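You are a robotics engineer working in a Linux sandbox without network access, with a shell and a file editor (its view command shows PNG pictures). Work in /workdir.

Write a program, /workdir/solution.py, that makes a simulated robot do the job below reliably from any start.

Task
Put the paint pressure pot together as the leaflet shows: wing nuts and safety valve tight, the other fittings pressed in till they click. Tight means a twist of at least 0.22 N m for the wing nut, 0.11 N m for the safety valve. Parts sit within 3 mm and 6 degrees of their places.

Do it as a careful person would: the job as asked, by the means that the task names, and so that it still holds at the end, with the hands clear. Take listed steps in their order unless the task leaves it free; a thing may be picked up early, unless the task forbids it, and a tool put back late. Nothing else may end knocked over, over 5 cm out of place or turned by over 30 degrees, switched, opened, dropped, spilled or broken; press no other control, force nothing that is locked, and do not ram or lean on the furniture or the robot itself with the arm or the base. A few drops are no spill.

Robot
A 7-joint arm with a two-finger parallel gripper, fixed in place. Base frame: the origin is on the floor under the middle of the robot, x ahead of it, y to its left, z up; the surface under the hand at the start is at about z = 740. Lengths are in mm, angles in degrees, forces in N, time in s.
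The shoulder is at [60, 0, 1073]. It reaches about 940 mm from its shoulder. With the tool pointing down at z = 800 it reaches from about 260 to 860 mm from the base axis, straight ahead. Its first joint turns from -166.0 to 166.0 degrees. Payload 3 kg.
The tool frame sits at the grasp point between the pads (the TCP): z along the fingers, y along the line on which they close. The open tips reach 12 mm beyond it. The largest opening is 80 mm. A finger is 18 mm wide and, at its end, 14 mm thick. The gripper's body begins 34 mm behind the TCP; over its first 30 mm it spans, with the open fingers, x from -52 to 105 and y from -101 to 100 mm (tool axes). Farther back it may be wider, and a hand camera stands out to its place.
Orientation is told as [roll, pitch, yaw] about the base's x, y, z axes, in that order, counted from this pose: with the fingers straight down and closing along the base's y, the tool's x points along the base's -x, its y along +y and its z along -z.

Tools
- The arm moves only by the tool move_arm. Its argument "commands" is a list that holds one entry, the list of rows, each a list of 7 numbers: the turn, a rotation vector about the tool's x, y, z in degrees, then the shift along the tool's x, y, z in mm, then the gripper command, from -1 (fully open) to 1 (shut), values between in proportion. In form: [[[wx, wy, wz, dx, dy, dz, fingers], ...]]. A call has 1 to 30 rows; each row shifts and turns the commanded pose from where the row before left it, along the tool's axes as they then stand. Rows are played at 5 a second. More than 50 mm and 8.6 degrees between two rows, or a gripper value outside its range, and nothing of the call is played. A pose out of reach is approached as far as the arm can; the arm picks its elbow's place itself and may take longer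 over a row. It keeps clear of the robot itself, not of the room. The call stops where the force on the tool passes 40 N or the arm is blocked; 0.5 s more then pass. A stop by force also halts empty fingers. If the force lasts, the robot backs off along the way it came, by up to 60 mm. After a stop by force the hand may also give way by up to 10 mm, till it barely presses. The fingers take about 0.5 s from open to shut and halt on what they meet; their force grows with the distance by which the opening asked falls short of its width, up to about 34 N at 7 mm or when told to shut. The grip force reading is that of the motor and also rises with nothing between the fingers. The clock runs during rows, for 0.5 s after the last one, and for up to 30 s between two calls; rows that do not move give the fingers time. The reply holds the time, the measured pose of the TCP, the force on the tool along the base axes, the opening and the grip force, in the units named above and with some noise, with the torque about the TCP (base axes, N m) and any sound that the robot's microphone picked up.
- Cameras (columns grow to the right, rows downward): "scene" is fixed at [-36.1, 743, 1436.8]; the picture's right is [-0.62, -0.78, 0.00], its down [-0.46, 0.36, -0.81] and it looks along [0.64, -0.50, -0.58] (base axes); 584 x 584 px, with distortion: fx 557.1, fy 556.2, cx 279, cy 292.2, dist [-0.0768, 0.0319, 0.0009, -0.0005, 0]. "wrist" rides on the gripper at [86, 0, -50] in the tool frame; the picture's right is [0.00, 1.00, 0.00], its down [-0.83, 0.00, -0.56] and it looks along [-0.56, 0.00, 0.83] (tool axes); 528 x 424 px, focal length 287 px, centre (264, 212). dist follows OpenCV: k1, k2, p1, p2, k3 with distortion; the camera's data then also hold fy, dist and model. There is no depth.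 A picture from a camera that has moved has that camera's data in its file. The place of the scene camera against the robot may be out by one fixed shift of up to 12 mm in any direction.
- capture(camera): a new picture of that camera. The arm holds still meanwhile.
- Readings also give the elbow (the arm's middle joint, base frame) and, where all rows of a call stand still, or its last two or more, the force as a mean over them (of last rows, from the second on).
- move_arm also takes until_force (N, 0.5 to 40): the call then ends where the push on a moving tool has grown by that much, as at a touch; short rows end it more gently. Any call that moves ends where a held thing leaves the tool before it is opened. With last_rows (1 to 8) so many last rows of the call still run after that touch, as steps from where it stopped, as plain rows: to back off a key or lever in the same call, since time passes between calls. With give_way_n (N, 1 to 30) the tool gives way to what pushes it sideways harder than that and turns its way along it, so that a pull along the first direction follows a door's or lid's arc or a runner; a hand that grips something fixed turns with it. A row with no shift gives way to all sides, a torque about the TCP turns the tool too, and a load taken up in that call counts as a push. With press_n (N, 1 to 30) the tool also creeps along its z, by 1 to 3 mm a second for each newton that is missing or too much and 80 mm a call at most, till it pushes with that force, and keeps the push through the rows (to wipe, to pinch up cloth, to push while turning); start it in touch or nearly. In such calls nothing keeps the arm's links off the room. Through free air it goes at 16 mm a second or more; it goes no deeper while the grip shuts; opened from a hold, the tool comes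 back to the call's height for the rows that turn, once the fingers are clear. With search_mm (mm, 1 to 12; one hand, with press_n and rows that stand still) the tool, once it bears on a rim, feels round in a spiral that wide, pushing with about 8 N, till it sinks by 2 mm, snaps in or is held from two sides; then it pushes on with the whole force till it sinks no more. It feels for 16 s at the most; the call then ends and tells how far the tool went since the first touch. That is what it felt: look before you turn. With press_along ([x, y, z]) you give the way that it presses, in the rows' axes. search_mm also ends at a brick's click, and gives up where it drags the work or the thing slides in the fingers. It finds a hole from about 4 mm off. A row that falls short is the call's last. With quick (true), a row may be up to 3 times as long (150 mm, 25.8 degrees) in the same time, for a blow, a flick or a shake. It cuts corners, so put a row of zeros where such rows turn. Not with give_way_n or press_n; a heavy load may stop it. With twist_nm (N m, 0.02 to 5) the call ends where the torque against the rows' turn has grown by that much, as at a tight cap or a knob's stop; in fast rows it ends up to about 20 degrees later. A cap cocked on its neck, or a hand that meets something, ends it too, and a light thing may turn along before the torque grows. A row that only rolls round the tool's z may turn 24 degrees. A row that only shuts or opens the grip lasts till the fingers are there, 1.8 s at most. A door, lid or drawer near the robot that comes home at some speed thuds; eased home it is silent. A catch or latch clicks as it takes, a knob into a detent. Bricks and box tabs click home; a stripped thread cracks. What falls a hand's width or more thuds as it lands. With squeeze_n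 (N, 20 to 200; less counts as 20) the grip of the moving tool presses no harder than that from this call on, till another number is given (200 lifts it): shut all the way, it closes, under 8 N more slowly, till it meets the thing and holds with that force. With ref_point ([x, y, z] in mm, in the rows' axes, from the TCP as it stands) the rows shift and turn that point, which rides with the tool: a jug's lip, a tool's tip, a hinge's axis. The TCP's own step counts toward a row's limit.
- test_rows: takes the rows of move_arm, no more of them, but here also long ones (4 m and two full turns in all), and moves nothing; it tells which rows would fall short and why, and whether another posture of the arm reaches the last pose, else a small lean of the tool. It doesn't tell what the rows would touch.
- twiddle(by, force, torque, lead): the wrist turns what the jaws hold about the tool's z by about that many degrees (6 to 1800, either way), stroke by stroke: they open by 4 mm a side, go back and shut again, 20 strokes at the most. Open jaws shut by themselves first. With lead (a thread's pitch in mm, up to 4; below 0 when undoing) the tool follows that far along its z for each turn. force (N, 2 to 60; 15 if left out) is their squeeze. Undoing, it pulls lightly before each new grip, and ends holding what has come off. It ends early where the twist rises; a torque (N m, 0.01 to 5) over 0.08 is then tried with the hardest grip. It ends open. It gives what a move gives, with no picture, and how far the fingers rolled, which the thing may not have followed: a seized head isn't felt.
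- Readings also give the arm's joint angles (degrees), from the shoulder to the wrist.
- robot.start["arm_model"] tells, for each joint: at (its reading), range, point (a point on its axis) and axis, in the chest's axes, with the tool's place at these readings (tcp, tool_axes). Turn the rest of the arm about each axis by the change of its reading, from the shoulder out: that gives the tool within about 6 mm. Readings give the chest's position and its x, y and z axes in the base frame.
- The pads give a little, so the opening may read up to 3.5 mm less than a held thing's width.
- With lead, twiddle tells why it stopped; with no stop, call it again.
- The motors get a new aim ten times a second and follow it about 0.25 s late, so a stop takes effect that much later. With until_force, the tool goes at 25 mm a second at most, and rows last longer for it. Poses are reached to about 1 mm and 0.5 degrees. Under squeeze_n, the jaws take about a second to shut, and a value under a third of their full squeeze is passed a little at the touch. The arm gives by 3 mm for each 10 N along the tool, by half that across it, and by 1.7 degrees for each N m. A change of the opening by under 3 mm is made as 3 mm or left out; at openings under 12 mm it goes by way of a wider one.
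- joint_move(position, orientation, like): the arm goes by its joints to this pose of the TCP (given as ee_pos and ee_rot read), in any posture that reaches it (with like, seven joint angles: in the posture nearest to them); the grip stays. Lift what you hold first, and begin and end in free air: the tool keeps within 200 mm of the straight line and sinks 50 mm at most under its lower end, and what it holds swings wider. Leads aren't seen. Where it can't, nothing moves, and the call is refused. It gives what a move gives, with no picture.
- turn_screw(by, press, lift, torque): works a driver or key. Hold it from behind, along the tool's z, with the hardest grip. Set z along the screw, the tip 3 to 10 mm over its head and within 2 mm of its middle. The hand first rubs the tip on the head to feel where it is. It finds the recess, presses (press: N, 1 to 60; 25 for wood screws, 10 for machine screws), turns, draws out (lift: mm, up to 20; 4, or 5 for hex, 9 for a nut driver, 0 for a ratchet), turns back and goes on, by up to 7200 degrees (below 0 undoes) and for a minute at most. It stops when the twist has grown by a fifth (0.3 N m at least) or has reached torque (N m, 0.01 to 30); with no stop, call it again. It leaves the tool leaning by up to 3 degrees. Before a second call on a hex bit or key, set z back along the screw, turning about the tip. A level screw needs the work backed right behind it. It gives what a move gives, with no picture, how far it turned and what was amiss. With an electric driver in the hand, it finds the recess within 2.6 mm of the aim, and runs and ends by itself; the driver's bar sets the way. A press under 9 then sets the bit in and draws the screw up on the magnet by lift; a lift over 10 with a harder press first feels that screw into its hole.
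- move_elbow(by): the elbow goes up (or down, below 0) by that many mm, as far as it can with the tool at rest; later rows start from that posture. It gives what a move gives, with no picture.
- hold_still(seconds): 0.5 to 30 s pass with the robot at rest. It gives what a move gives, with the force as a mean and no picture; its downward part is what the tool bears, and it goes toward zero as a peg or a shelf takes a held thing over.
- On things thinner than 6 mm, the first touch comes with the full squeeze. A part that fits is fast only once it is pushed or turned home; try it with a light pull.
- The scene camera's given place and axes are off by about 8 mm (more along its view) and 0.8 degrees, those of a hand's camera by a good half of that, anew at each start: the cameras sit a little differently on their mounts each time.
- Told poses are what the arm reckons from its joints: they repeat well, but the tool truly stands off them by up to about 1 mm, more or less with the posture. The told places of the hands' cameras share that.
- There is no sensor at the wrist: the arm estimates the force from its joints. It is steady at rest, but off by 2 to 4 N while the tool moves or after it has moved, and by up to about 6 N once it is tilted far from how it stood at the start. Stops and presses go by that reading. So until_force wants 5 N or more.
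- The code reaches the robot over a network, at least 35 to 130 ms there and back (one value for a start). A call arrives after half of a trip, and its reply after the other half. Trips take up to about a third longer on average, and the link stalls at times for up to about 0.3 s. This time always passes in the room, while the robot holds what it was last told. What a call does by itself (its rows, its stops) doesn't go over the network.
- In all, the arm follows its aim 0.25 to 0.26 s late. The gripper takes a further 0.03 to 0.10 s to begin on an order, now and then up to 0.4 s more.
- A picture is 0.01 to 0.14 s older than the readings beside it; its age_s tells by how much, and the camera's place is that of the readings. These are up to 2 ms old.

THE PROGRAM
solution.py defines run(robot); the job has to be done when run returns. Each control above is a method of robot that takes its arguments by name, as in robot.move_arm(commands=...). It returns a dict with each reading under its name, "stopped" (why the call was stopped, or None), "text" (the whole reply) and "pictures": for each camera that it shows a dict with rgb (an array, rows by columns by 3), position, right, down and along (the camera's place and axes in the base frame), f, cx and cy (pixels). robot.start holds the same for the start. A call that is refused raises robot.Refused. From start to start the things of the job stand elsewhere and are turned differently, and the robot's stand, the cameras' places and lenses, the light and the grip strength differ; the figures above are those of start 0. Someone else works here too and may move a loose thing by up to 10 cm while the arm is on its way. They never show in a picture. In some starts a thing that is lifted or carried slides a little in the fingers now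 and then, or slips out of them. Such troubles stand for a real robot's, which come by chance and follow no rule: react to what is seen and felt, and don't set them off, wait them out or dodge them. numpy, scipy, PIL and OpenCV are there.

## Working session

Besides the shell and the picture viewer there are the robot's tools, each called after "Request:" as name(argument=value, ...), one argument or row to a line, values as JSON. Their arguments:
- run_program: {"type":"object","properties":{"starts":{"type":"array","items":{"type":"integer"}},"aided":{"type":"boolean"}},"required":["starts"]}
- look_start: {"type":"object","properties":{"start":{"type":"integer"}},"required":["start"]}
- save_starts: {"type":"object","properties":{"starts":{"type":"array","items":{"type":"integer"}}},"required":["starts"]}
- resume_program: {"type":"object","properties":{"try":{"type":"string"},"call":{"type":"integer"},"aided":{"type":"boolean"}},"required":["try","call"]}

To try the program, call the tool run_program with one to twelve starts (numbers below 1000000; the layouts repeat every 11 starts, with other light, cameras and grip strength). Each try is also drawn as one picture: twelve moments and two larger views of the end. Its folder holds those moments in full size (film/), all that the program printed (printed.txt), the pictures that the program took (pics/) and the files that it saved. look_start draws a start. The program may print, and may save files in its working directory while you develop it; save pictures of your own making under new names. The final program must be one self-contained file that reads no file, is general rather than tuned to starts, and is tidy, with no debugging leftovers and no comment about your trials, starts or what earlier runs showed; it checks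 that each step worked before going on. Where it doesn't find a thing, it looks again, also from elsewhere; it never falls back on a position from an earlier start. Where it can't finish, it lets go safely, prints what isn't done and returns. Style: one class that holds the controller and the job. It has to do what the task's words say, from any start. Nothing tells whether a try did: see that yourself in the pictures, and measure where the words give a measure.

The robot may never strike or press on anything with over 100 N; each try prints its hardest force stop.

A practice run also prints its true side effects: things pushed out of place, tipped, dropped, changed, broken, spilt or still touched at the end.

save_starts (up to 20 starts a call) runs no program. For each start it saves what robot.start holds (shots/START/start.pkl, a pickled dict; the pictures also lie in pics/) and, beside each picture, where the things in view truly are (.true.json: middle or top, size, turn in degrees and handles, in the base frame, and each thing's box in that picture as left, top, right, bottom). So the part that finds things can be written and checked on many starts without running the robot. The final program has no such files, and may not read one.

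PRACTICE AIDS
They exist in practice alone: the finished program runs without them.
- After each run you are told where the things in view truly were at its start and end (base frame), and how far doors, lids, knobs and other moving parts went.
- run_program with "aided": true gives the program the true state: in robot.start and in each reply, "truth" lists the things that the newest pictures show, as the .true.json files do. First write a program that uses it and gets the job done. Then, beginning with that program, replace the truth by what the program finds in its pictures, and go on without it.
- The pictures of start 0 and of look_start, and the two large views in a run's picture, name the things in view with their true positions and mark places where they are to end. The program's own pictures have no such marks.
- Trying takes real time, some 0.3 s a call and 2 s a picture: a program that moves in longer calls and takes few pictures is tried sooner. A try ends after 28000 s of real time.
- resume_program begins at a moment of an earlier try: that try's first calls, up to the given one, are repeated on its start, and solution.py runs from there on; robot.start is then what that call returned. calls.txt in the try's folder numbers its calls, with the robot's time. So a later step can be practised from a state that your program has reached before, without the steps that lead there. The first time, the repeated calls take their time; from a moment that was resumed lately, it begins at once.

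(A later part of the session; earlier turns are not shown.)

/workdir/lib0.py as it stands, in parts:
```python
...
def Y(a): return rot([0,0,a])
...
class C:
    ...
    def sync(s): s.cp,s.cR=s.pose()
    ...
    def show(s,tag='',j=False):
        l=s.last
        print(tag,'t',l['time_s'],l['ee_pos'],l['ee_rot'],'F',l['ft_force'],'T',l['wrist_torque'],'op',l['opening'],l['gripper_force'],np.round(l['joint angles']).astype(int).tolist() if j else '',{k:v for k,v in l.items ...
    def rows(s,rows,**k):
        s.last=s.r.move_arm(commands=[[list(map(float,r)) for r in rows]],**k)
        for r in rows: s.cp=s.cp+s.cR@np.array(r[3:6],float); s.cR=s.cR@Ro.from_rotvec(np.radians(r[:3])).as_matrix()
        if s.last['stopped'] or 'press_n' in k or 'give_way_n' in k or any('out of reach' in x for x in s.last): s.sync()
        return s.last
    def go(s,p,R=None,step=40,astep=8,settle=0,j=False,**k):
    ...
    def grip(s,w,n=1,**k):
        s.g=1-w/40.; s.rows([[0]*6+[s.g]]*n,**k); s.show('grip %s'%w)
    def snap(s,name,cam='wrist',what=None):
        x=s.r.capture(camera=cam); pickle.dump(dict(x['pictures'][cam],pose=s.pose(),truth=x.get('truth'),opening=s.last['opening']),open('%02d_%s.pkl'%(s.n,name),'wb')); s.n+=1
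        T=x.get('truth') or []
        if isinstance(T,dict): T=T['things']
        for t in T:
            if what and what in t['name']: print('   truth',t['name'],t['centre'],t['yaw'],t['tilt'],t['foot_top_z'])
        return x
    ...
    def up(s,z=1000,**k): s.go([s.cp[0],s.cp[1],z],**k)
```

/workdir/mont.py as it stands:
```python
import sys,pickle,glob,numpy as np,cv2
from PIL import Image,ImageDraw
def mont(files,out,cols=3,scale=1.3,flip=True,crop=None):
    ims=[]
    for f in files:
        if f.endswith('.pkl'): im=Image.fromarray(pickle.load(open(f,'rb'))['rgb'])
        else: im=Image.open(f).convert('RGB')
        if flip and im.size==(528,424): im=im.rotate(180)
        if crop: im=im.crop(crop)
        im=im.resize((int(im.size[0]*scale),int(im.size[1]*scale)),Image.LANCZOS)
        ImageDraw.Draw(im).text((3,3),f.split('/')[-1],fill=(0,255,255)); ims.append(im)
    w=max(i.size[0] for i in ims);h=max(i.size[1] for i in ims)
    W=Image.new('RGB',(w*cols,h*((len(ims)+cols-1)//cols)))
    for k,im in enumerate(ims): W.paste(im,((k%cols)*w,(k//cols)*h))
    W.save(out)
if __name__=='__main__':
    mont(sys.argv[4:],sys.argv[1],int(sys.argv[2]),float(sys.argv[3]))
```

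View /workdir/start0/pics/000_scene.png

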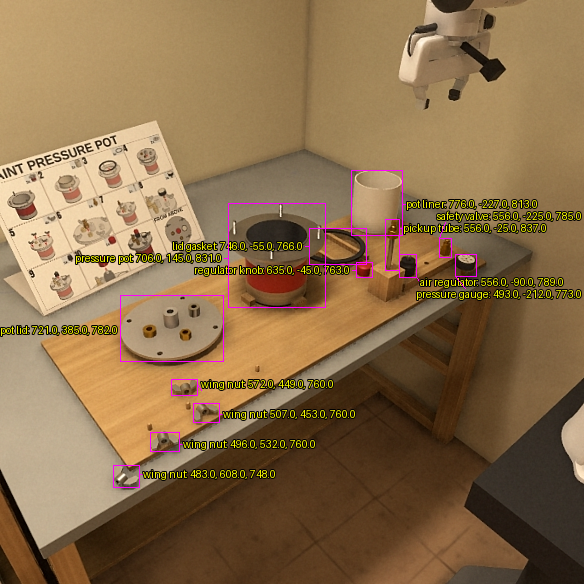

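```bash
cd /workdir; python3 mont.py /tmp/m.png 4 0.8 shots/{0,1,2,3,4,5,6,7,8,9,10,11}/pics/000_scene.png; ls runs/005_start0 runs/006_start0 runs/007_start0 runs/008_start0 runs/011_start0 runs/012_start0
```

```text
runs/005_start0:
00_rackA.pkl
01_valve.pkl
02_gauge.pkl
03_reg.pkl
04_tube.pkl
05_tubetop.pkl
06_gasket.pkl
07_pot.pkl
08_pot2.pkl
09_lid.pkl
10_lid2.pkl
11_lid3.pkl
12_nuts.pkl
13_nut1.pkl
14_nut2.pkl
15_pegs.pkl
calls.txt
film
film.png
pics
printed.txt
solution.py

runs/006_start0:
00_side.pkl
01_front.pkl
02_side2.pkl
03_closed.pkl
04_g30.pkl
calls.txt
film
film.png
pics
printed.txt
solution.py

runs/007_start0:
00_liner.pkl
01_linerover.pkl
02_linerin.pkl
03_linerdone.pkl
04_gasket.pkl
05_gasketover.pkl
06_gasketon.pkl
07_gasketdone.pkl
08_lid.pkl
09_lidover.pkl
10_lidon.pkl
calls.txt
film
film.png
pics
printed.txt
solution.py

runs/008_start0:
00_n1.pkl
01_n1b.pkl
02_open.pkl
03_shut.pkl
04_lifted.pkl
05_tilted.pkl
06_touch.pkl
07_arc.pkl
08_arc.pkl
09_arc.pkl
10_arc.pkl
11_rel.pkl
calls.txt
film
film.png
pics
printed.txt
solution.py

runs/011_start0:
00_end.pkl
calls.txt
film
film.png
pics
printed.txt
solution.py

runs/012_start0:
00_valve.pkl
01_over.pkl
02_tight.pkl
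calls.txt
film
film.png
pics
printed.txt
solution.py
```

View /tmp/m.png

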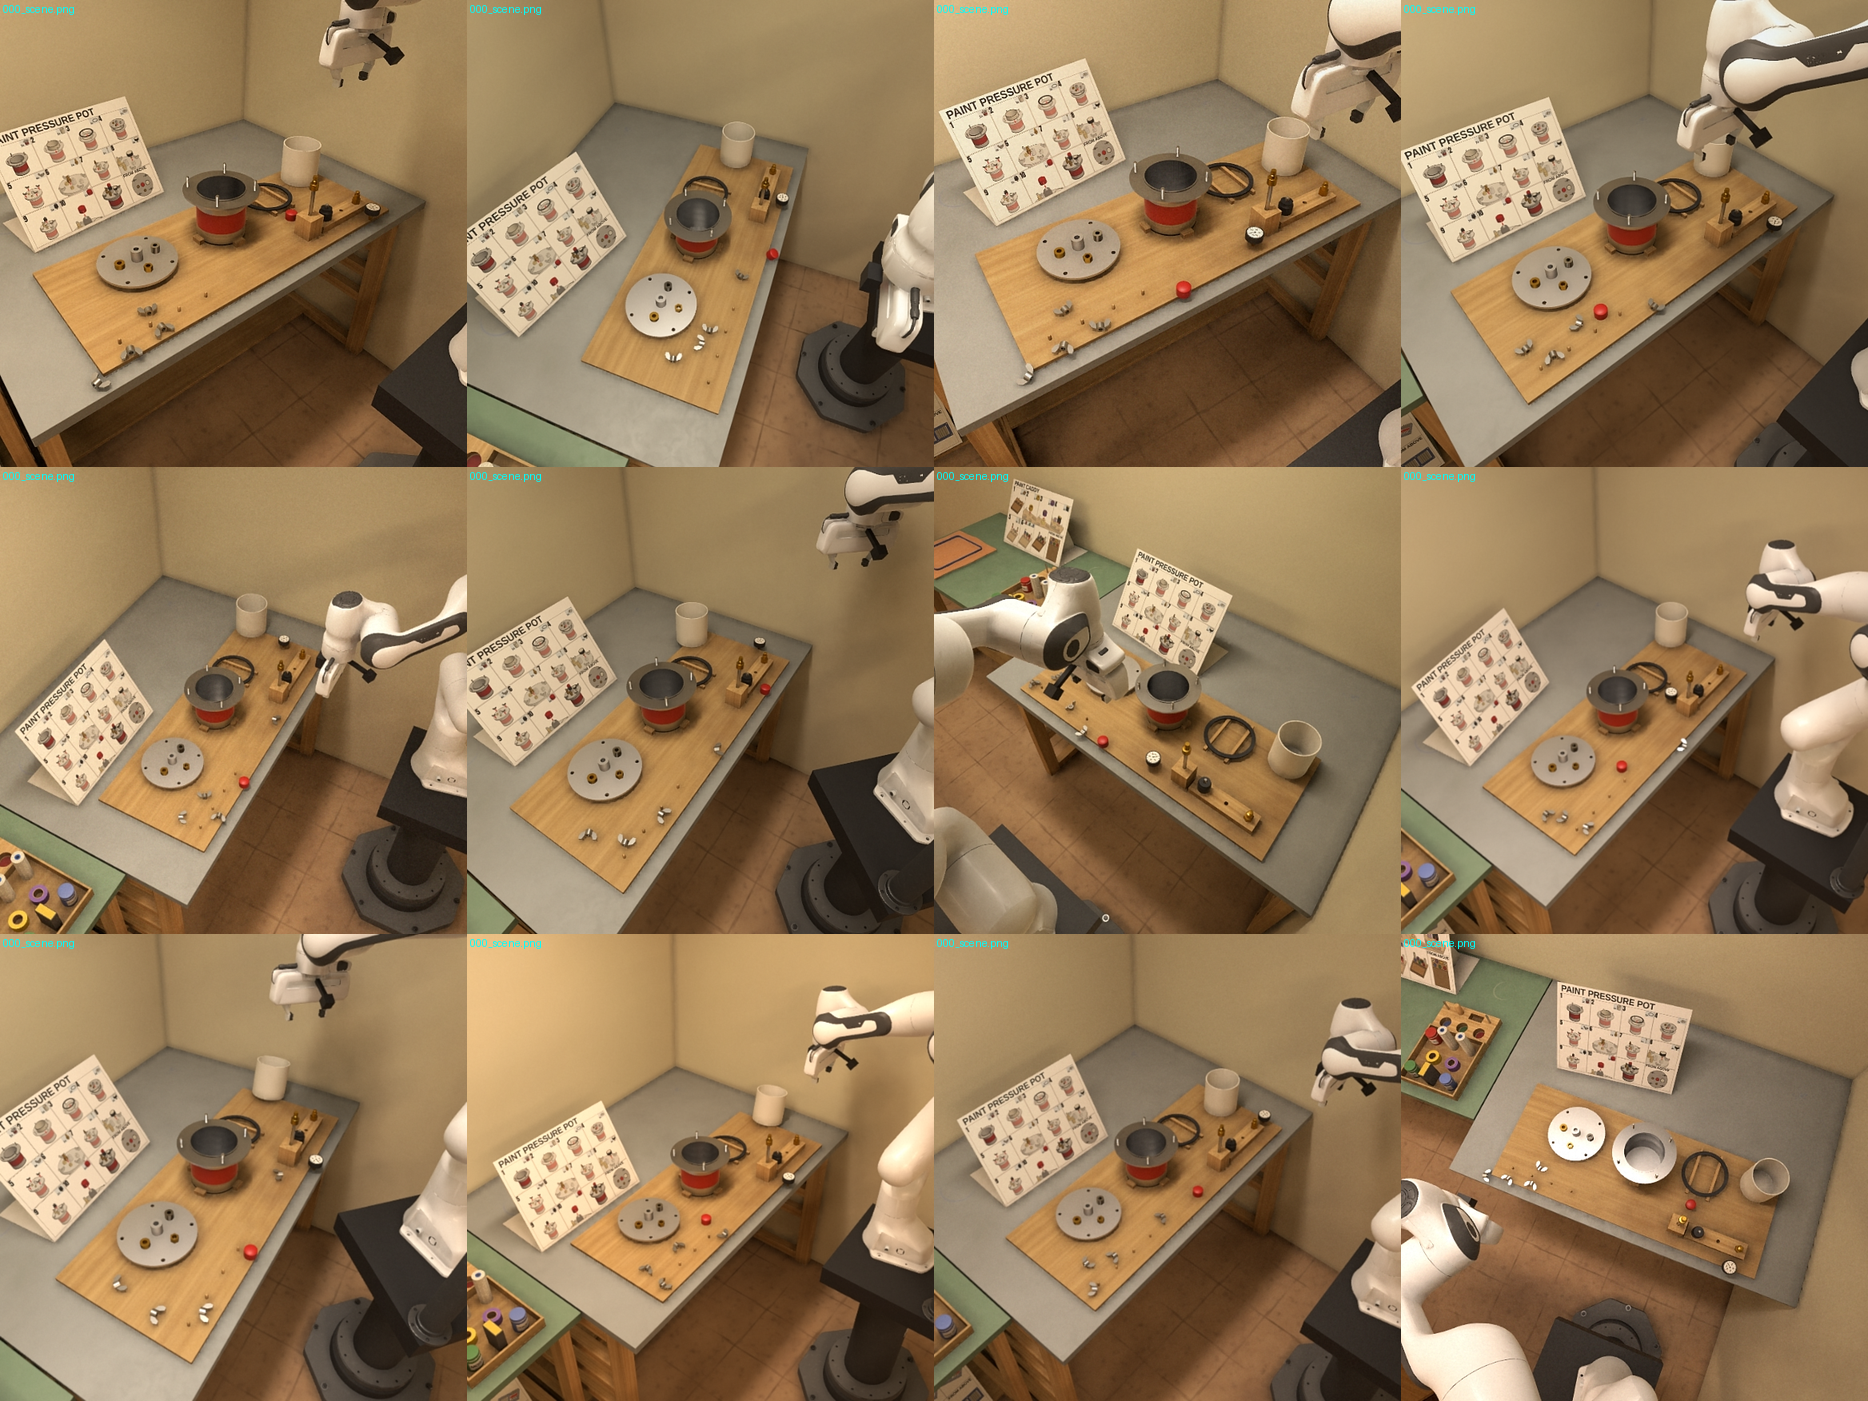

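```bash
cd /workdir; ls pics runs/004_start0 runs/004_start0/pics runs/002_start1; cat runs/012_start0/printed.txt | head -30
```

```text
pics:
a.png
b.png
c.png
d.png
l.png
sc_a.png
sc_b.png
wr.png

runs/002_start1:
pics

runs/004_start0:
calls.txt
film
film.png
pics
printed.txt
solution.py

runs/004_start0/pics:
000_scene.json
000_scene.png
000_wrist.json
000_wrist.png
003_wrist.json
003_wrist.png
006_wrist.json
006_wrist.png
grip 50 t 228.7 [647.6, 205.1, 905.4] [-0.3, -0.2, 26.5] F [-0.1, -1.3, -0.1] T [0.22, 0.1, 0.03] op 50.0 0.1  
go [ 647.5  205.  1000. ] -> t 229.8 [646.9, 204.0, 999.8] [-0.3, -0.1, 25.7] F [-1.0, -0.8, -1.7] T [0.1, -0.04, 0.0] op 50.0 0.1  
go [ 555.3 -225.5 1000. ] -> t 232.8 [547.5, -224.9, 999.6] [0.1, -0.3, -0.9] F [0.9, 0.0, -0.4] T [0.0, 0.22, -0.06] op 40.0 0.1  
go [ 555.3 -225.5  820. ] -> t 234.4 [548.1, -224.6, 820.4] [0.0, 0.0, -0.8] F [0.4, -1.4, -0.5] T [0.14, 0.08, -0.04] op 40.0 0.2  
go [ 555.3 -225.5  786. ] -> t 236.6 [548.5, -224.3, 785.6] [0.0, 0.0, -0.8] F [-0.6, -1.1, -0.6] T [0.2, -0.09, 0.21] op 40.0 0.1  
grip 0 t 237.8 [548.4, -224.2, 785.7] [0.0, 0.0, -0.8] F [-0.4, -0.9, -0.2] T [0.17, -0.05, 0.13] op 24.2 34.6  
go [ 555.3 -225.5  830. ] -> t 239.8 [547.9, -224.4, 828.8] [0.0, 0.0, -0.8] F [0.4, -1.5, -2.2] T [0.16, 0.15, -0.23] op 24.2 33.5  
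go [ 555.3 -225.5 1000. ] -> t 241.5 [547.3, -224.5, 999.1] [0.1, 0.1, -0.8] F [-0.1, -0.4, -1.7] T [0.21, -0.07, 0.03] op 24.2 34.1  
go [ 655.3  144.5 1000. ] -> t 244.9 [653.9, 142.7, 999.2] [0.0, -0.1, 79.0] F [-0.6, -1.0, -1.5] T [0.22, 0.05, -0.16] op 24.2 34.4  
go [655.3 144.5 960. ] -> t 248.4 [654.1, 144.1, 959.7] [0.1, 0.1, 158.8] F [0.1, -1.1, -2.1] T [0.16, -0.11, 0.12] op 24.2 34.2 [-3, 19, 17, 112, -7, 50, -140] 
go [655.3 144.5 936. ] -> t 250.4 [653.8, 143.9, 936.0] [0.1, 0.1, 158.8] F [0.0, -1.9, -1.0] T [0.15, 0.09, 0.15] op 24.2 34.1  
    [([647.0, 146.0, 935.0], 70.0, 0, [911.0, 959.0])]
press t 268.2 [656.9, 144.2, 931.1] [-0.1, 0.0, 158.3] F [-0.3, 0.6, 3.9] T [0.05, 0.11, -0.04] op 24.2 34.0  {'the tool went since the first touch': [2.9, 0.4, 0.0]}
    [([650.0, 147.0, 930.0], 69.0, 0, [906.0, 954.0])]
turn t 272.3 [658.3, 141.7, 930.7] [0.3, 0.1, -81.3] F [2.4, -2.2, 3.4] T [0.3, 0.22, -0.13] op 24.2 33.9  
    [([659.0, 134.0, 930.0], -171.0, 7, [905.0, 956.0])]
grip 34 t 274.0 [658.3, 141.6, 930.6] [0.2, 0.2, -81.5] F [1.6, -1.2, -1.1] T [0.27, 0.19, -0.1] op 34.2 0.1  
grip 0 t 278.0 [657.2, 142.4, 929.4] [0.1, -0.2, 158.9] F [0.0, -1.0, -1.2] T [0.15, 0.18, -0.02] op 0.0 25.2  
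turn t 281.8 [656.3, 142.1, 929.6] [0.3, 0.1, -81.3] F [-0.2, -1.0, -0.7] T [0.09, 0.2, -0.13] op 0.0 24.9  
    [([668.0, 92.0, 905.0], -162.0, 89, [894.0, 916.0])]
grip 34 t 282.9 [656.3, 142.4, 929.6] [0.3, 0.0, -81.1] F [-0.1, -0.8, -0.9] T [0.05, 0.21, -0.18] op 34.0 0.1  
grip 0 t 287.3 [657.3, 141.9, 930.7] [0.0, 0.2, 159.2] F [-0.4, -0.9, -1.4] T [0.11, 0.05, 0.02] op 0.0 25.9  
turn t 291.1 [657.1, 142.2, 930.8] [0.2, 0.0, -81.1] F [0.1, -0.2, -0.3] T [0.19, 0.14, -0.06] op 0.0 26.8  
    [([668.0, 92.0, 905.0], -162.0, 89, [894.0, 916.0])]
grip 34 t 292.2 [657.1, 142.3, 930.8] [0.2, 0.0, -80.8] F [0.0, -0.1, -0.2] T [0.19, 0.13, -0.05] op 34.0 0.1  
grip 0 t 296.2 [656.9, 142.8, 929.4] [0.2, 0.1, 158.9] F [0.8, -1.3, -0.6] T [0.22, 0.2, -0.07] op 0.0 26.1  
turn t 300.0 [657.0, 141.7, 929.7] [0.1, -0.1, -81.1] F [0.4, -0.9, -0.7] T [0.15, 0.15, 0.06] op 0.0 26.2  
    [([668.0, 92.0, 905.0], -162.0, 89, [894.0, 916.0])]
grip 34 t 301.1 [656.8, 142.3, 929.5] [0.1, -0.1, -80.8] F [0.7, -1.1, -1.0] T [0.15, 0.2, 0.02] op 34.0 0.0  
grip 0 t 305.1 [657.3, 142.9, 930.2] [0.2, 0.0, 159.0] F [0.5, -1.1, -1.7] T [0.16, 0.02, -0.01] op 0.0 26.6  
```

```bash
cd /workdir; python3 mont.py /tmp/m.png 2 1.8 runs/004_start0/pics/003_wrist.png runs/004_start0/pics/006_wrist.png; python3 mont.py /tmp/m2.png 4 0.95 runs/005_start0/*.pkl
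```

```text
(no output)
```

View /tmp/m.png

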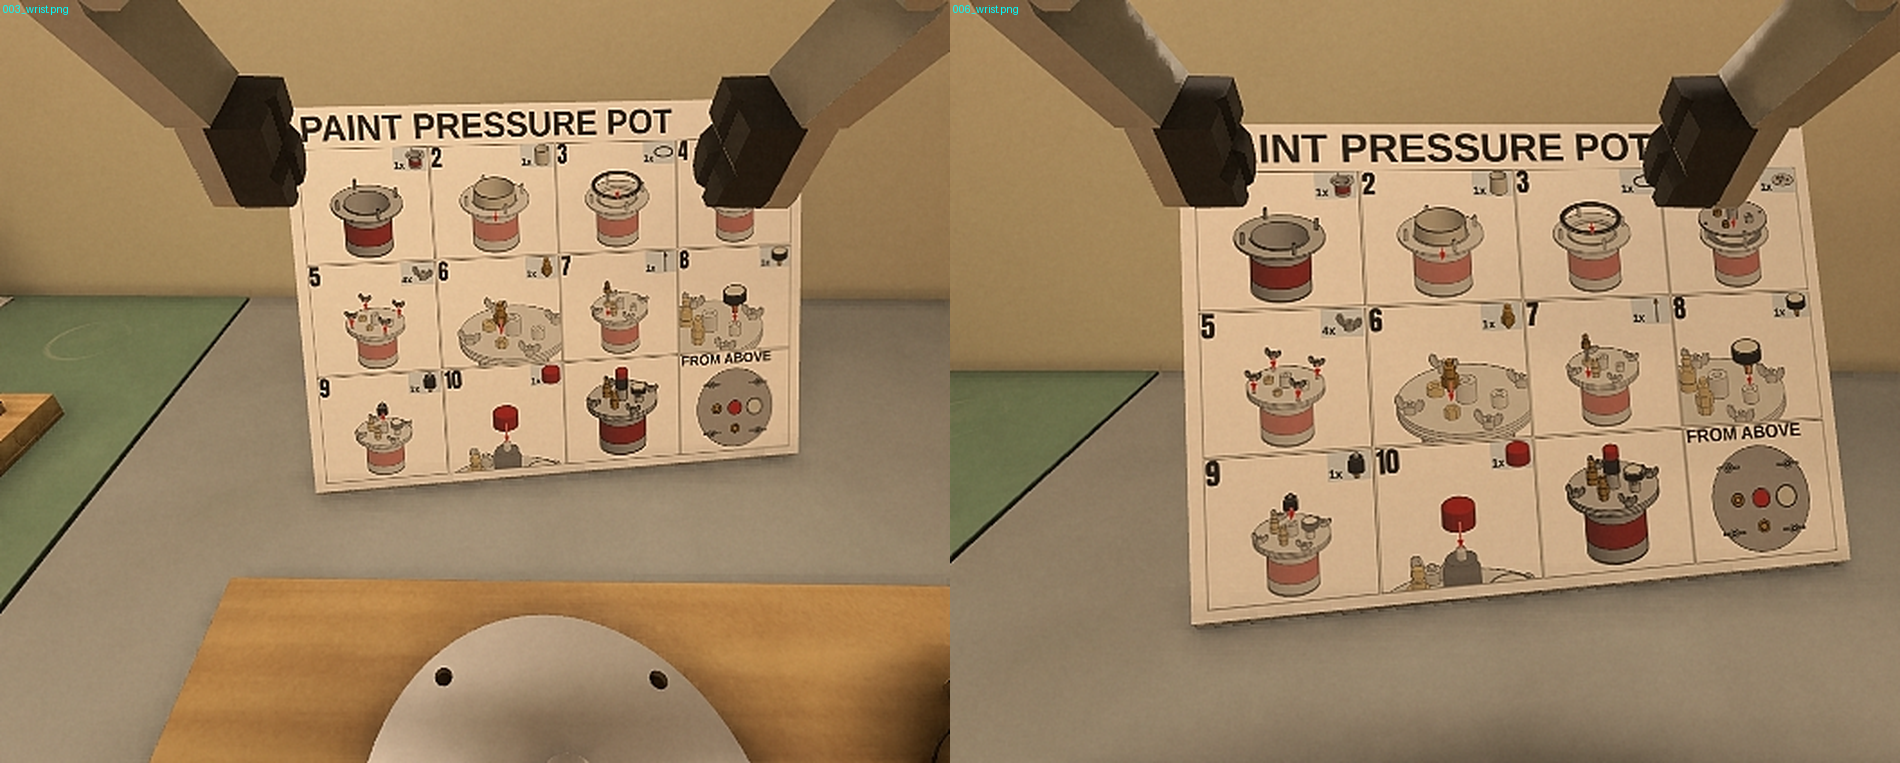

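View /tmp/m2.png

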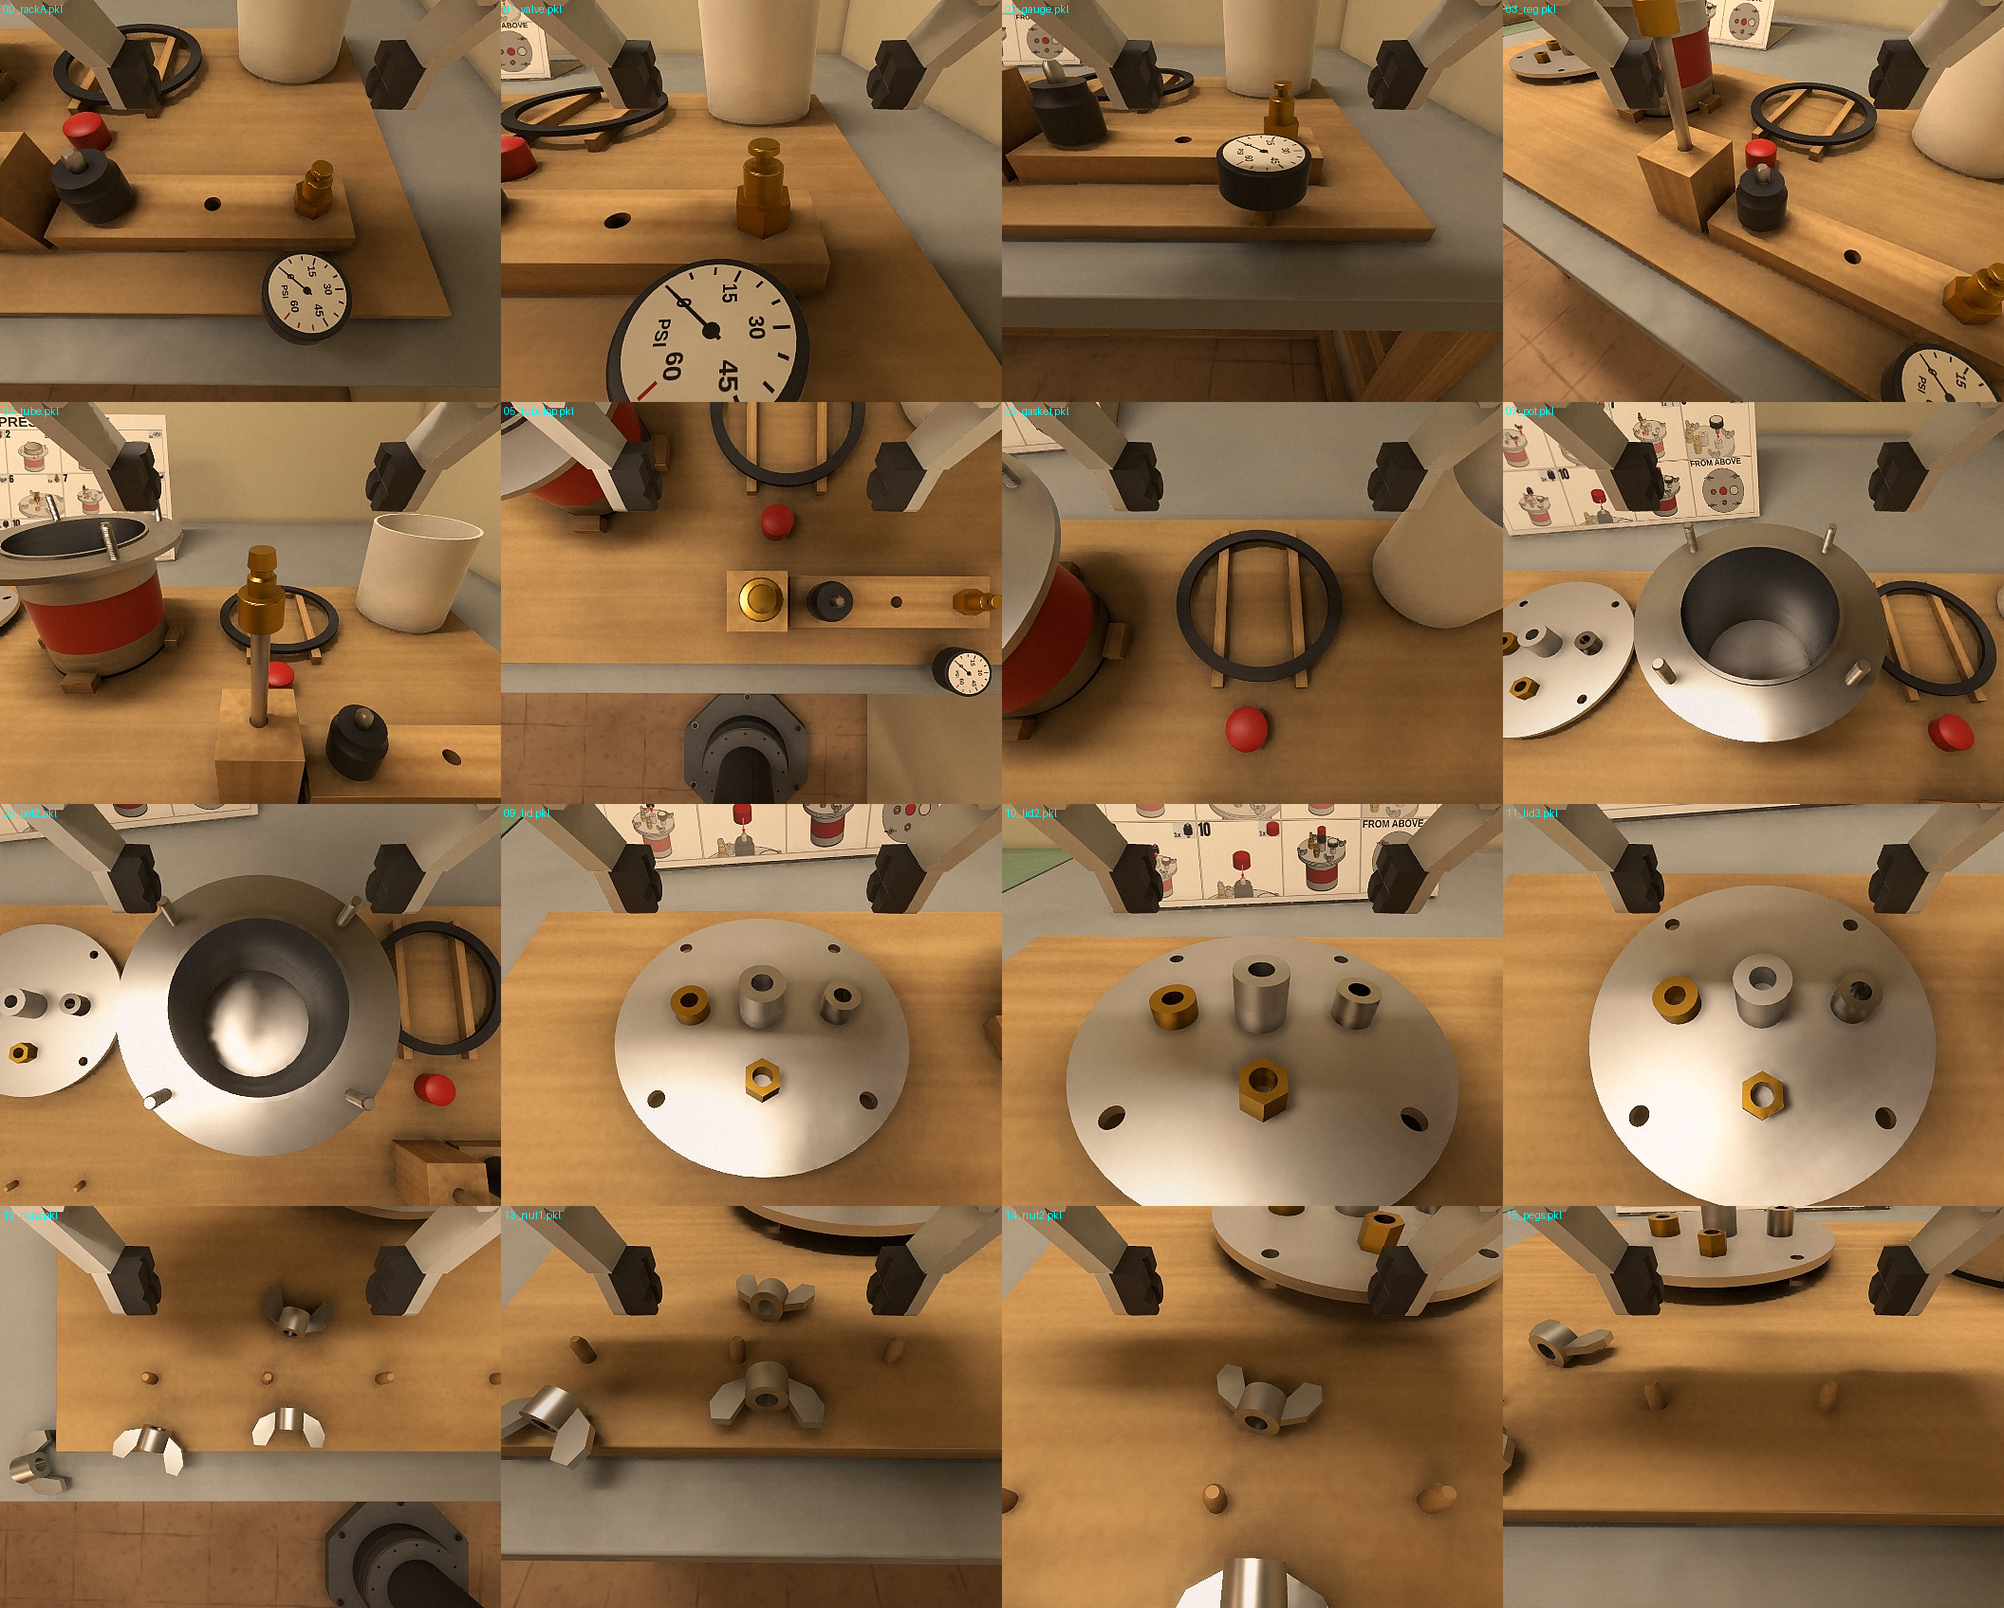

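```bash
cd /workdir; cat >> lib0.py <<'EOF'
    def fine(s,p,R=None,tol=.5,**k):
        """free air only"""
        p=np.array(p,float)
        if R is None: R=s.cR
        s.go(p,R,settle=1,**k)
        for i in range(3):
            s.sync()
            if np.linalg.norm(s.cp-p)<tol and Ro.from_matrix(s.cR.T@R).magnitude()<.006: break
            s.go(p,R,settle=1)
        s.cp,s.cR=p,R
    def tr(s,n):
        x=s.r.capture(camera='wrist'); T=[t for t in x['truth'] if n in t['name']]
        print('   ',n,[(t['centre'],t['yaw'],t['tilt'],t['foot_top_z']) for t in T]); return T
EOF
cat > solution.py <<'EOF'
import sys; sys.path.insert(0,'/workdir')
from lib0 import *
def run(robot):
    c=C(robot,1); X,Yy=706,145
    c.grip(50,2); c.up(1000); c.sync(); c.g=1-40/40
    c.fine([X-150,Yy-370,1000],Y(0)); c.fine([X-150,Yy-370,825]); c.snap('valve0',what='valve'); c.up(787,step=5,settle=1); c.grip(0,2); c.up(830,step=8,settle=1); c.snap('valve',what='valve'); c.up(1000)
    c.go([X-50,Yy,1000],Y(80));c.fine([X-50,Yy,960],Y(160),j=True); c.snap('over',what='lid'); c.tr('valve')
    c.fine([X-50,Yy,937],step=5); c.snap('over'); c.tr('valve')
    c.rows([[0]*6+[1]]*6,press_n=5,search_mm=3); c.show('press'); c.tr('valve'); c.snap('in')
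    c.rows([[0,0,15,0,0,0,1]]*16,press_n=4,twist_nm=.55); c.show('turn'); c.tr('valve')
EOF
```

```text
(no output)
```

Request:
resume_program(
  try="runs/011_start0",
  call=160,
  aided=true,
)

```text
start 0: the program ran to its end; ended at 271 s after 34 calls; force stops 0; side effects: pp valve is still touched; picture: runs/013_start0/film.png
truly, at the start (base frame, mm): pot liner middle [776.0, -227.0, 813.0], turned 46.0 degrees; lid gasket middle [746.0, -55.0, 766.0], turned -90.0 degrees; pot lid middle [721.0, 385.0, 782.0], turned -90.0 degrees; wing nut middle [496.0, 532.0, 760.0], turned -108.0 degrees; wing nut middle [507.0, 453.0, 760.0], turned -92.0 degrees; wing nut middle [572.0, 449.0, 760.0], turned 73.0 degrees; wing nut middle [483.0, 608.0, 748.0], turned 17.0 degrees; pickup tube middle [556.0, -25.0, 837.0], turned -90.0 degrees; air regulator middle [556.0, -90.0, 789.0], turned -90.0 degrees; regulator knob middle [635.0, -45.0, 763.0], turned 84.0 degrees; pressure gauge middle [493.0, -212.0, 773.0], turned -177.0 degrees; safety valve middle [556.0, -225.0, 785.0], turned -90.0 degrees; pressure pot middle [706.0, 145.0, 831.0], turned -90.0 degrees
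truly, at the end (base frame, mm): pot lid middle [705.0, 146.0, 906.0], turned -91.0 degrees; wing nut middle [497.0, 535.0, 760.0], turned -108.0 degrees; wing nut middle [647.0, 205.0, 904.0], turned 64.0 degrees; wing nut middle [573.0, 451.0, 760.0], turned 73.0 degrees; wing nut middle [483.0, 608.0, 748.0], turned 17.0 degrees; pickup tube middle [556.0, -25.0, 837.0], turned -90.0 degrees; air regulator middle [556.0, -90.0, 789.0], turned -90.0 degrees; regulator knob middle [635.0, -45.0, 763.0], turned 84.0 degrees; pressure gauge middle [493.0, -212.0, 773.0], turned -177.0 degrees; safety valve middle [655.0, 147.0, 923.0], turned -170.0 degrees; pressure pot middle [705.0, 145.0, 831.0], turned -91.0 degrees; paint pot board middle [671.0, 145.0, 776.0], turned -90.0 degrees
0 [761.0, 809.0]
go [ 556. -225.  787.] -> t 243.1 [555.9, -225.3, 786.4] [0.4, 0.3, -0.3] F [-0.4, -0.4, -0.4] T [0.02, -0.03, 0.29] op 40.0 0.1  
grip 0 t 244.3 [555.8, -225.2, 786.4] [0.4, 0.3, -0.3] F [-0.9, -0.2, -0.2] T [-0.03, -0.11, 0.28] op 23.9 34.5  
go [ 556. -225.  830.] -> t 246.3 [556.4, -224.8, 829.3] [0.4, 0.3, -0.3] F [1.0, -1.1, -2.3] T [0.2, 0.24, -0.15] op 23.9 33.8  
   truth safety valve [557.0, -225.0, 828.0] -90.0 0 [804.0, 852.0]
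go [ 556. -225. 1000.] -> t 247.9 [556.4, -225.7, 999.9] [0.4, 0.4, -0.3] F [-0.4, -1.8, -2.0] T [0.1, -0.03, -0.03] op 23.9 33.4  
go [ 656.  145. 1000.] -> t 250.7 [658.2, 144.8, 1000.1] [0.2, -0.1, 79.7] F [-0.2, -1.6, -0.8] T [0.09, -0.13, -0.01] op 23.9 33.9  
go [656. 145. 960.] -> t 253.8 [657.9, 143.7, 961.1] [0.0, -0.5, 159.8] F [-0.7, -0.7, -1.1] T [0.06, 0.06, 0.15] op 23.9 34.3 [-4, 19, 18, 110, -7, 52, -142] 
go [656. 145. 960.] -> t 254.8 [656.4, 145.0, 959.5] [-0.3, 0.1, 159.8] F [-0.2, -1.1, -1.6] T [0.07, -0.2, 0.02] op 23.9 33.8  
go [656. 145. 960.] -> t 255.8 [656.5, 145.1, 960.0] [0.2, -0.1, 160.3] F [0.2, -0.9, -1.4] T [0.03, -0.03, -0.08] op 23.9 34.4  
go [656. 145. 960.] -> t 256.8 [655.5, 145.8, 959.9] [0.2, -0.1, 159.8] F [-0.1, -1.2, -1.9] T [0.2, -0.01, -0.03] op 23.9 34.2  
   truth pot lid [705.0, 146.0, 906.0] -92.0 1 [886.0, 926.0]
    valve [([655.0, 146.0, 959.0], 70.0, 0, [935.0, 983.0])]
go [656. 145. 937.] -> t 258.8 [655.4, 145.3, 937.4] [0.0, 0.3, 159.8] F [-0.2, -1.5, -2.5] T [0.32, 0.14, -0.08] op 23.9 34.0  
go [656. 145. 937.] -> t 259.8 [656.3, 145.1, 937.0] [-0.2, -0.2, 159.8] F [-0.3, -1.8, -2.3] T [0.25, 0.15, -0.04] op 23.9 33.7  
go [656. 145. 937.] -> t 260.8 [656.1, 145.2, 936.7] [0.0, 0.3, 160.3] F [-0.5, -1.8, -3.0] T [0.32, 0.05, -0.01] op 23.9 33.8  
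go [656. 145. 937.] -> t 261.8 [655.6, 144.7, 937.5] [0.3, -0.4, 159.8] F [-0.3, -1.7, -3.1] T [0.27, 0.12, -0.05] op 23.9 33.9  
    valve [([655.0, 144.0, 936.0], 70.0, 1, [912.0, 960.0])]
press t 266.4 [655.4, 147.2, 925.4] [0.4, -0.2, 159.9] F [-0.1, -0.3, -0.6] T [0.07, 0.04, 0.14] op 23.9 34.2  {'the tool went since the first touch': [-0.5, 2.6, -6.5], 'stopped in row 6': 'it sank and bears again, or is held from two sides; the commanded pose is now the measured one'}
    valve [([655.0, 147.0, 924.0], 70.0, 1, [900.0, 948.0])]
turn t 270.5 [654.9, 147.5, 924.1] [0.0, -0.3, -80.4] F [-2.2, -0.6, 0.2] T [0.34, 0.12, 0.03] op 23.9 34.1  
    valve [([655.0, 147.0, 923.0], -170.0, 1, [899.0, 947.0])]
```

```bash
cd /workdir; python3 mont.py /tmp/m.png 3 1.3 runs/013_start0/*.pkl; tail -5 runs/013_start0/calls.txt
cat > solution.py <<'EOF'
import sys; sys.path.insert(0,'/workdir')
from lib0 import *
def run(robot):
    c=C(robot,1)
    z=c.last['ee_pos'][2]
    for k in range(8):
        c.grip(34,1); c.sync()
        c.rows([[0,0,-20,0,0,0,c.g]]*12)
        T=c.tr('valve')[0]; c.sync()
        c.fine([655.3,146.3,T['foot_top_z'][0]+25.5],Y(160))
        c.grip(0,1)
        c.rows([[0,0,15,0,0,0.05,1]]*16,twist_nm=.5); c.show('turn'); c.tr('valve')
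        if c.last['stopped']: break
    c.snap('tight')
    for k in range(10):
        if c.last['joint angles'][6]>110: break
        c.rows([[0,0,3,0,0,0,1]]+[[0]*6+[1]]*2); c.show('more'); c.tr('valve')
EOF
```

```text
190 266.4 s move_arm
191 266.6 s capture
192 266.6 s capture
193 270.5 s move_arm
194 270.5 s capture
```

View /tmp/m.png

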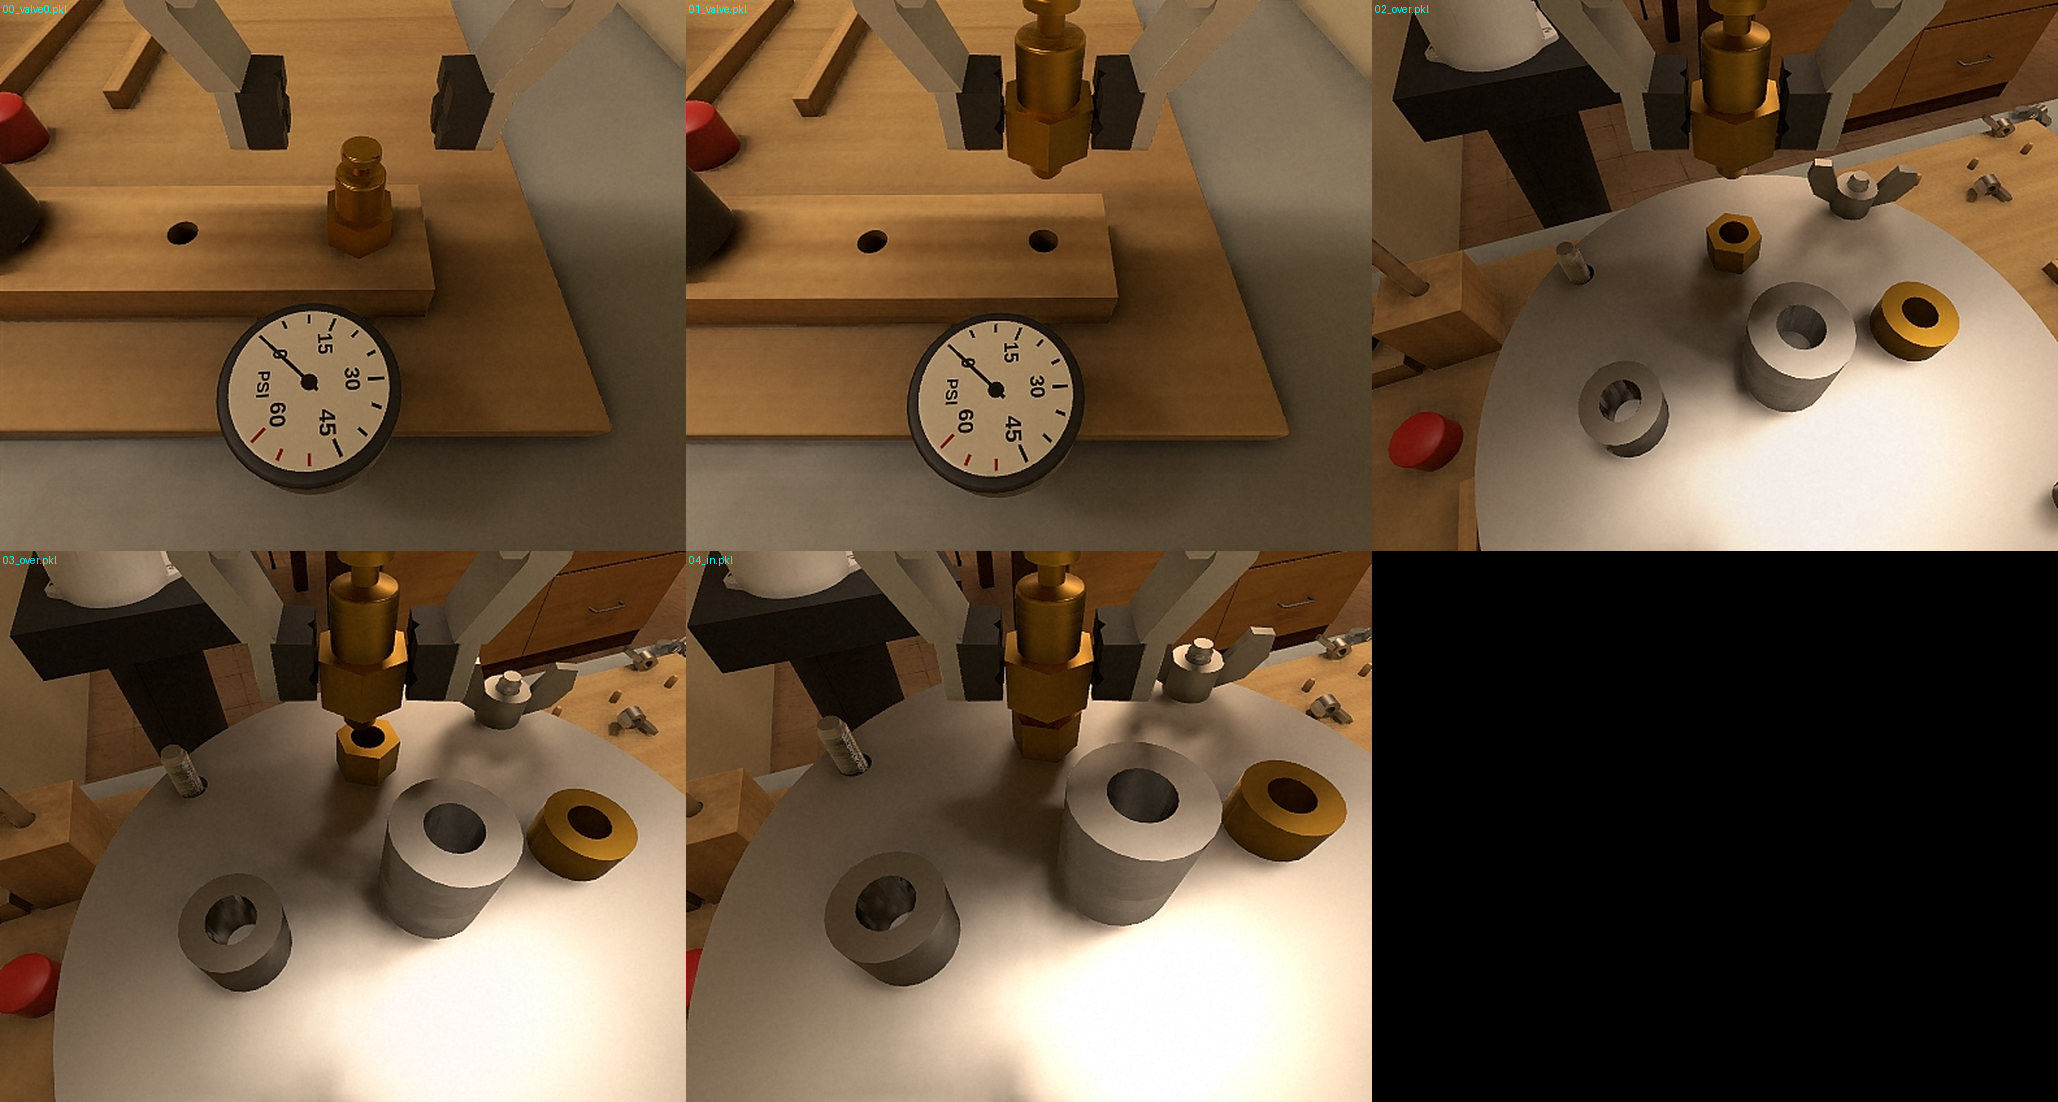

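Request:
resume_program(
  try="runs/013_start0",
  call=193,
  aided=true,
)

```text
start 0: the program ran to its end; ended at 335 s after 59 calls; force stops 0; side effects: pp valve is still touched; picture: runs/014_start0/film.png
truly, at the start (base frame, mm): pot liner middle [776.0, -227.0, 813.0], turned 46.0 degrees; lid gasket middle [746.0, -55.0, 766.0], turned -90.0 degrees; pot lid middle [721.0, 385.0, 782.0], turned -90.0 degrees; wing nut middle [496.0, 532.0, 760.0], turned -108.0 degrees; wing nut middle [507.0, 453.0, 760.0], turned -92.0 degrees; wing nut middle [572.0, 449.0, 760.0], turned 73.0 degrees; wing nut middle [483.0, 608.0, 748.0], turned 17.0 degrees; pickup tube middle [556.0, -25.0, 837.0], turned -90.0 degrees; air regulator middle [556.0, -90.0, 789.0], turned -90.0 degrees; regulator knob middle [635.0, -45.0, 763.0], turned 84.0 degrees; pressure gauge middle [493.0, -212.0, 773.0], turned -177.0 degrees; safety valve middle [556.0, -225.0, 785.0], turned -90.0 degrees; pressure pot middle [706.0, 145.0, 831.0], turned -90.0 degrees
truly, at the end (base frame, mm): pot lid middle [705.0, 146.0, 906.0], turned -91.0 degrees; wing nut middle [497.0, 535.0, 760.0], turned -108.0 degrees; wing nut middle [647.0, 205.0, 904.0], turned 64.0 degrees; wing nut middle [573.0, 451.0, 760.0], turned 73.0 degrees; wing nut middle [483.0, 608.0, 748.0], turned 17.0 degrees; pickup tube middle [556.0, -25.0, 837.0], turned -90.0 degrees; air regulator middle [556.0, -90.0, 789.0], turned -90.0 degrees; regulator knob middle [635.0, -45.0, 763.0], turned 84.0 degrees; pressure gauge middle [493.0, -212.0, 773.0], turned -177.0 degrees; safety valve middle [655.0, 147.0, 920.0], turned 70.0 degrees; pressure pot middle [705.0,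 145.0, 831.0], turned -91.0 degrees; paint pot board middle [671.0, 145.0, 776.0], turned -90.0 degrees
8] op 34.0 0.1  
go [655.3 146.3 921.5] -> t 315.1 [655.6, 146.2, 920.8] [0.2, 0.1, 159.8] F [0.5, -0.9, -2.0] T [0.08, 0.1, -0.09] op 34.0 0.1  
go [655.3 146.3 921.5] -> t 316.1 [654.7, 147.0, 921.8] [0.2, 0.1, 160.3] F [0.5, -0.9, -1.6] T [0.16, 0.1, -0.19] op 34.0 0.0  
go [655.3 146.3 921.5] -> t 317.1 [655.2, 146.0, 921.5] [-0.2, -0.2, 160.0] F [0.4, -0.6, -0.4] T [0.13, 0.08, -0.09] op 34.0 0.0  
grip 0 t 318.1 [655.7, 146.6, 921.5] [-0.2, -0.1, 160.0] F [1.7, 2.2, -0.2] T [-0.01, 0.02, -0.09] op 23.9 34.3  
turn t 321.8 [654.8, 146.7, 921.2] [0.1, -0.2, 9.1] F [0.2, -0.6, -1.4] T [0.28, -0.03, 0.19] op 21.1 34.0  {'stopped in row 12': 'the torque grew by the amount asked; the commanded pose is now the measured one'}
    valve [([655.0, 147.0, 920.0], 70.0, 1, [895.0, 944.0])]
more t 323.2 [654.7, 146.8, 921.2] [-0.1, -0.3, 7.0] F [-0.2, -1.5, -2.0] T [0.15, -0.06, 0.68] op 21.3 33.7  
    valve [([655.0, 147.0, 920.0], 70.0, 1, [895.0, 944.0])]
more t 324.5 [654.7, 146.8, 921.2] [0.0, -0.1, 3.8] F [-0.6, -0.8, -0.8] T [0.14, -0.08, 0.52] op 21.8 33.5  
    valve [([655.0, 147.0, 920.0], 70.0, 1, [895.0, 944.0])]
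more t 325.8 [654.7, 146.9, 921.2] [-0.1, -0.2, 0.8] F [0.7, -1.7, -2.0] T [0.06, 0.13, 0.5] op 22.4 33.7  
    valve [([655.0, 147.0, 920.0], 70.0, 1, [895.0, 944.0])]
more t 327.1 [654.7, 146.9, 921.2] [0.2, -0.3, -2.5] F [1.1, -1.1, -1.6] T [-0.05, 0.09, 0.36] op 23.0 33.8  
    valve [([655.0, 147.0, 920.0], 70.0, 1, [895.0, 944.0])]
more t 328.4 [654.7, 147.0, 921.2] [0.0, -0.3, -5.2] F [0.7, -0.9, -2.0] T [0.0, -0.1, 0.42] op 23.2 33.5  
    valve [([655.0, 147.0, 920.0], 70.0, 1, [895.0, 944.0])]
more t 329.7 [654.7, 147.0, 921.2] [0.2, 0.1, -8.5] F [0.0, -1.0, -1.7] T [-0.05, 0.02, 0.41] op 23.5 33.6  
    valve [([655.0, 147.0, 920.0], 70.0, 1, [895.0, 944.0])]
more t 330.9 [654.9, 147.0, 921.2] [0.1, 0.0, -11.5] F [1.1, -0.4, -1.3] T [0.03, 0.01, 0.34] op 23.8 33.7  
    valve [([655.0, 147.0, 920.0], 70.0, 1, [895.0, 944.0])]
more t 332.2 [654.8, 147.1, 921.2] [0.0, 0.0, -14.6] F [0.3, -0.9, -1.2] T [0.12, 0.19, 0.45] op 23.9 34.5  
    valve [([655.0, 147.0, 920.0], 70.0, 1, [895.0, 944.0])]
more t 333.5 [654.9, 147.0, 921.2] [0.1, -0.3, -17.5] F [-0.1, -0.9, -1.1] T [0.04, 0.1, 0.34] op 23.9 34.1  
    valve [([655.0, 147.0, 920.0], 70.0, 1, [895.0, 944.0])]
more t 334.8 [654.9, 147.1, 921.2] [0.1, -0.3, -20.7] F [-0.1, -0.7, -1.2] T [0.14, 0.07, 0.35] op 23.9 33.9  
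    valve [([655.0, 147.0, 920.0], 70.0, 1, [895.0, 944.0])]
```

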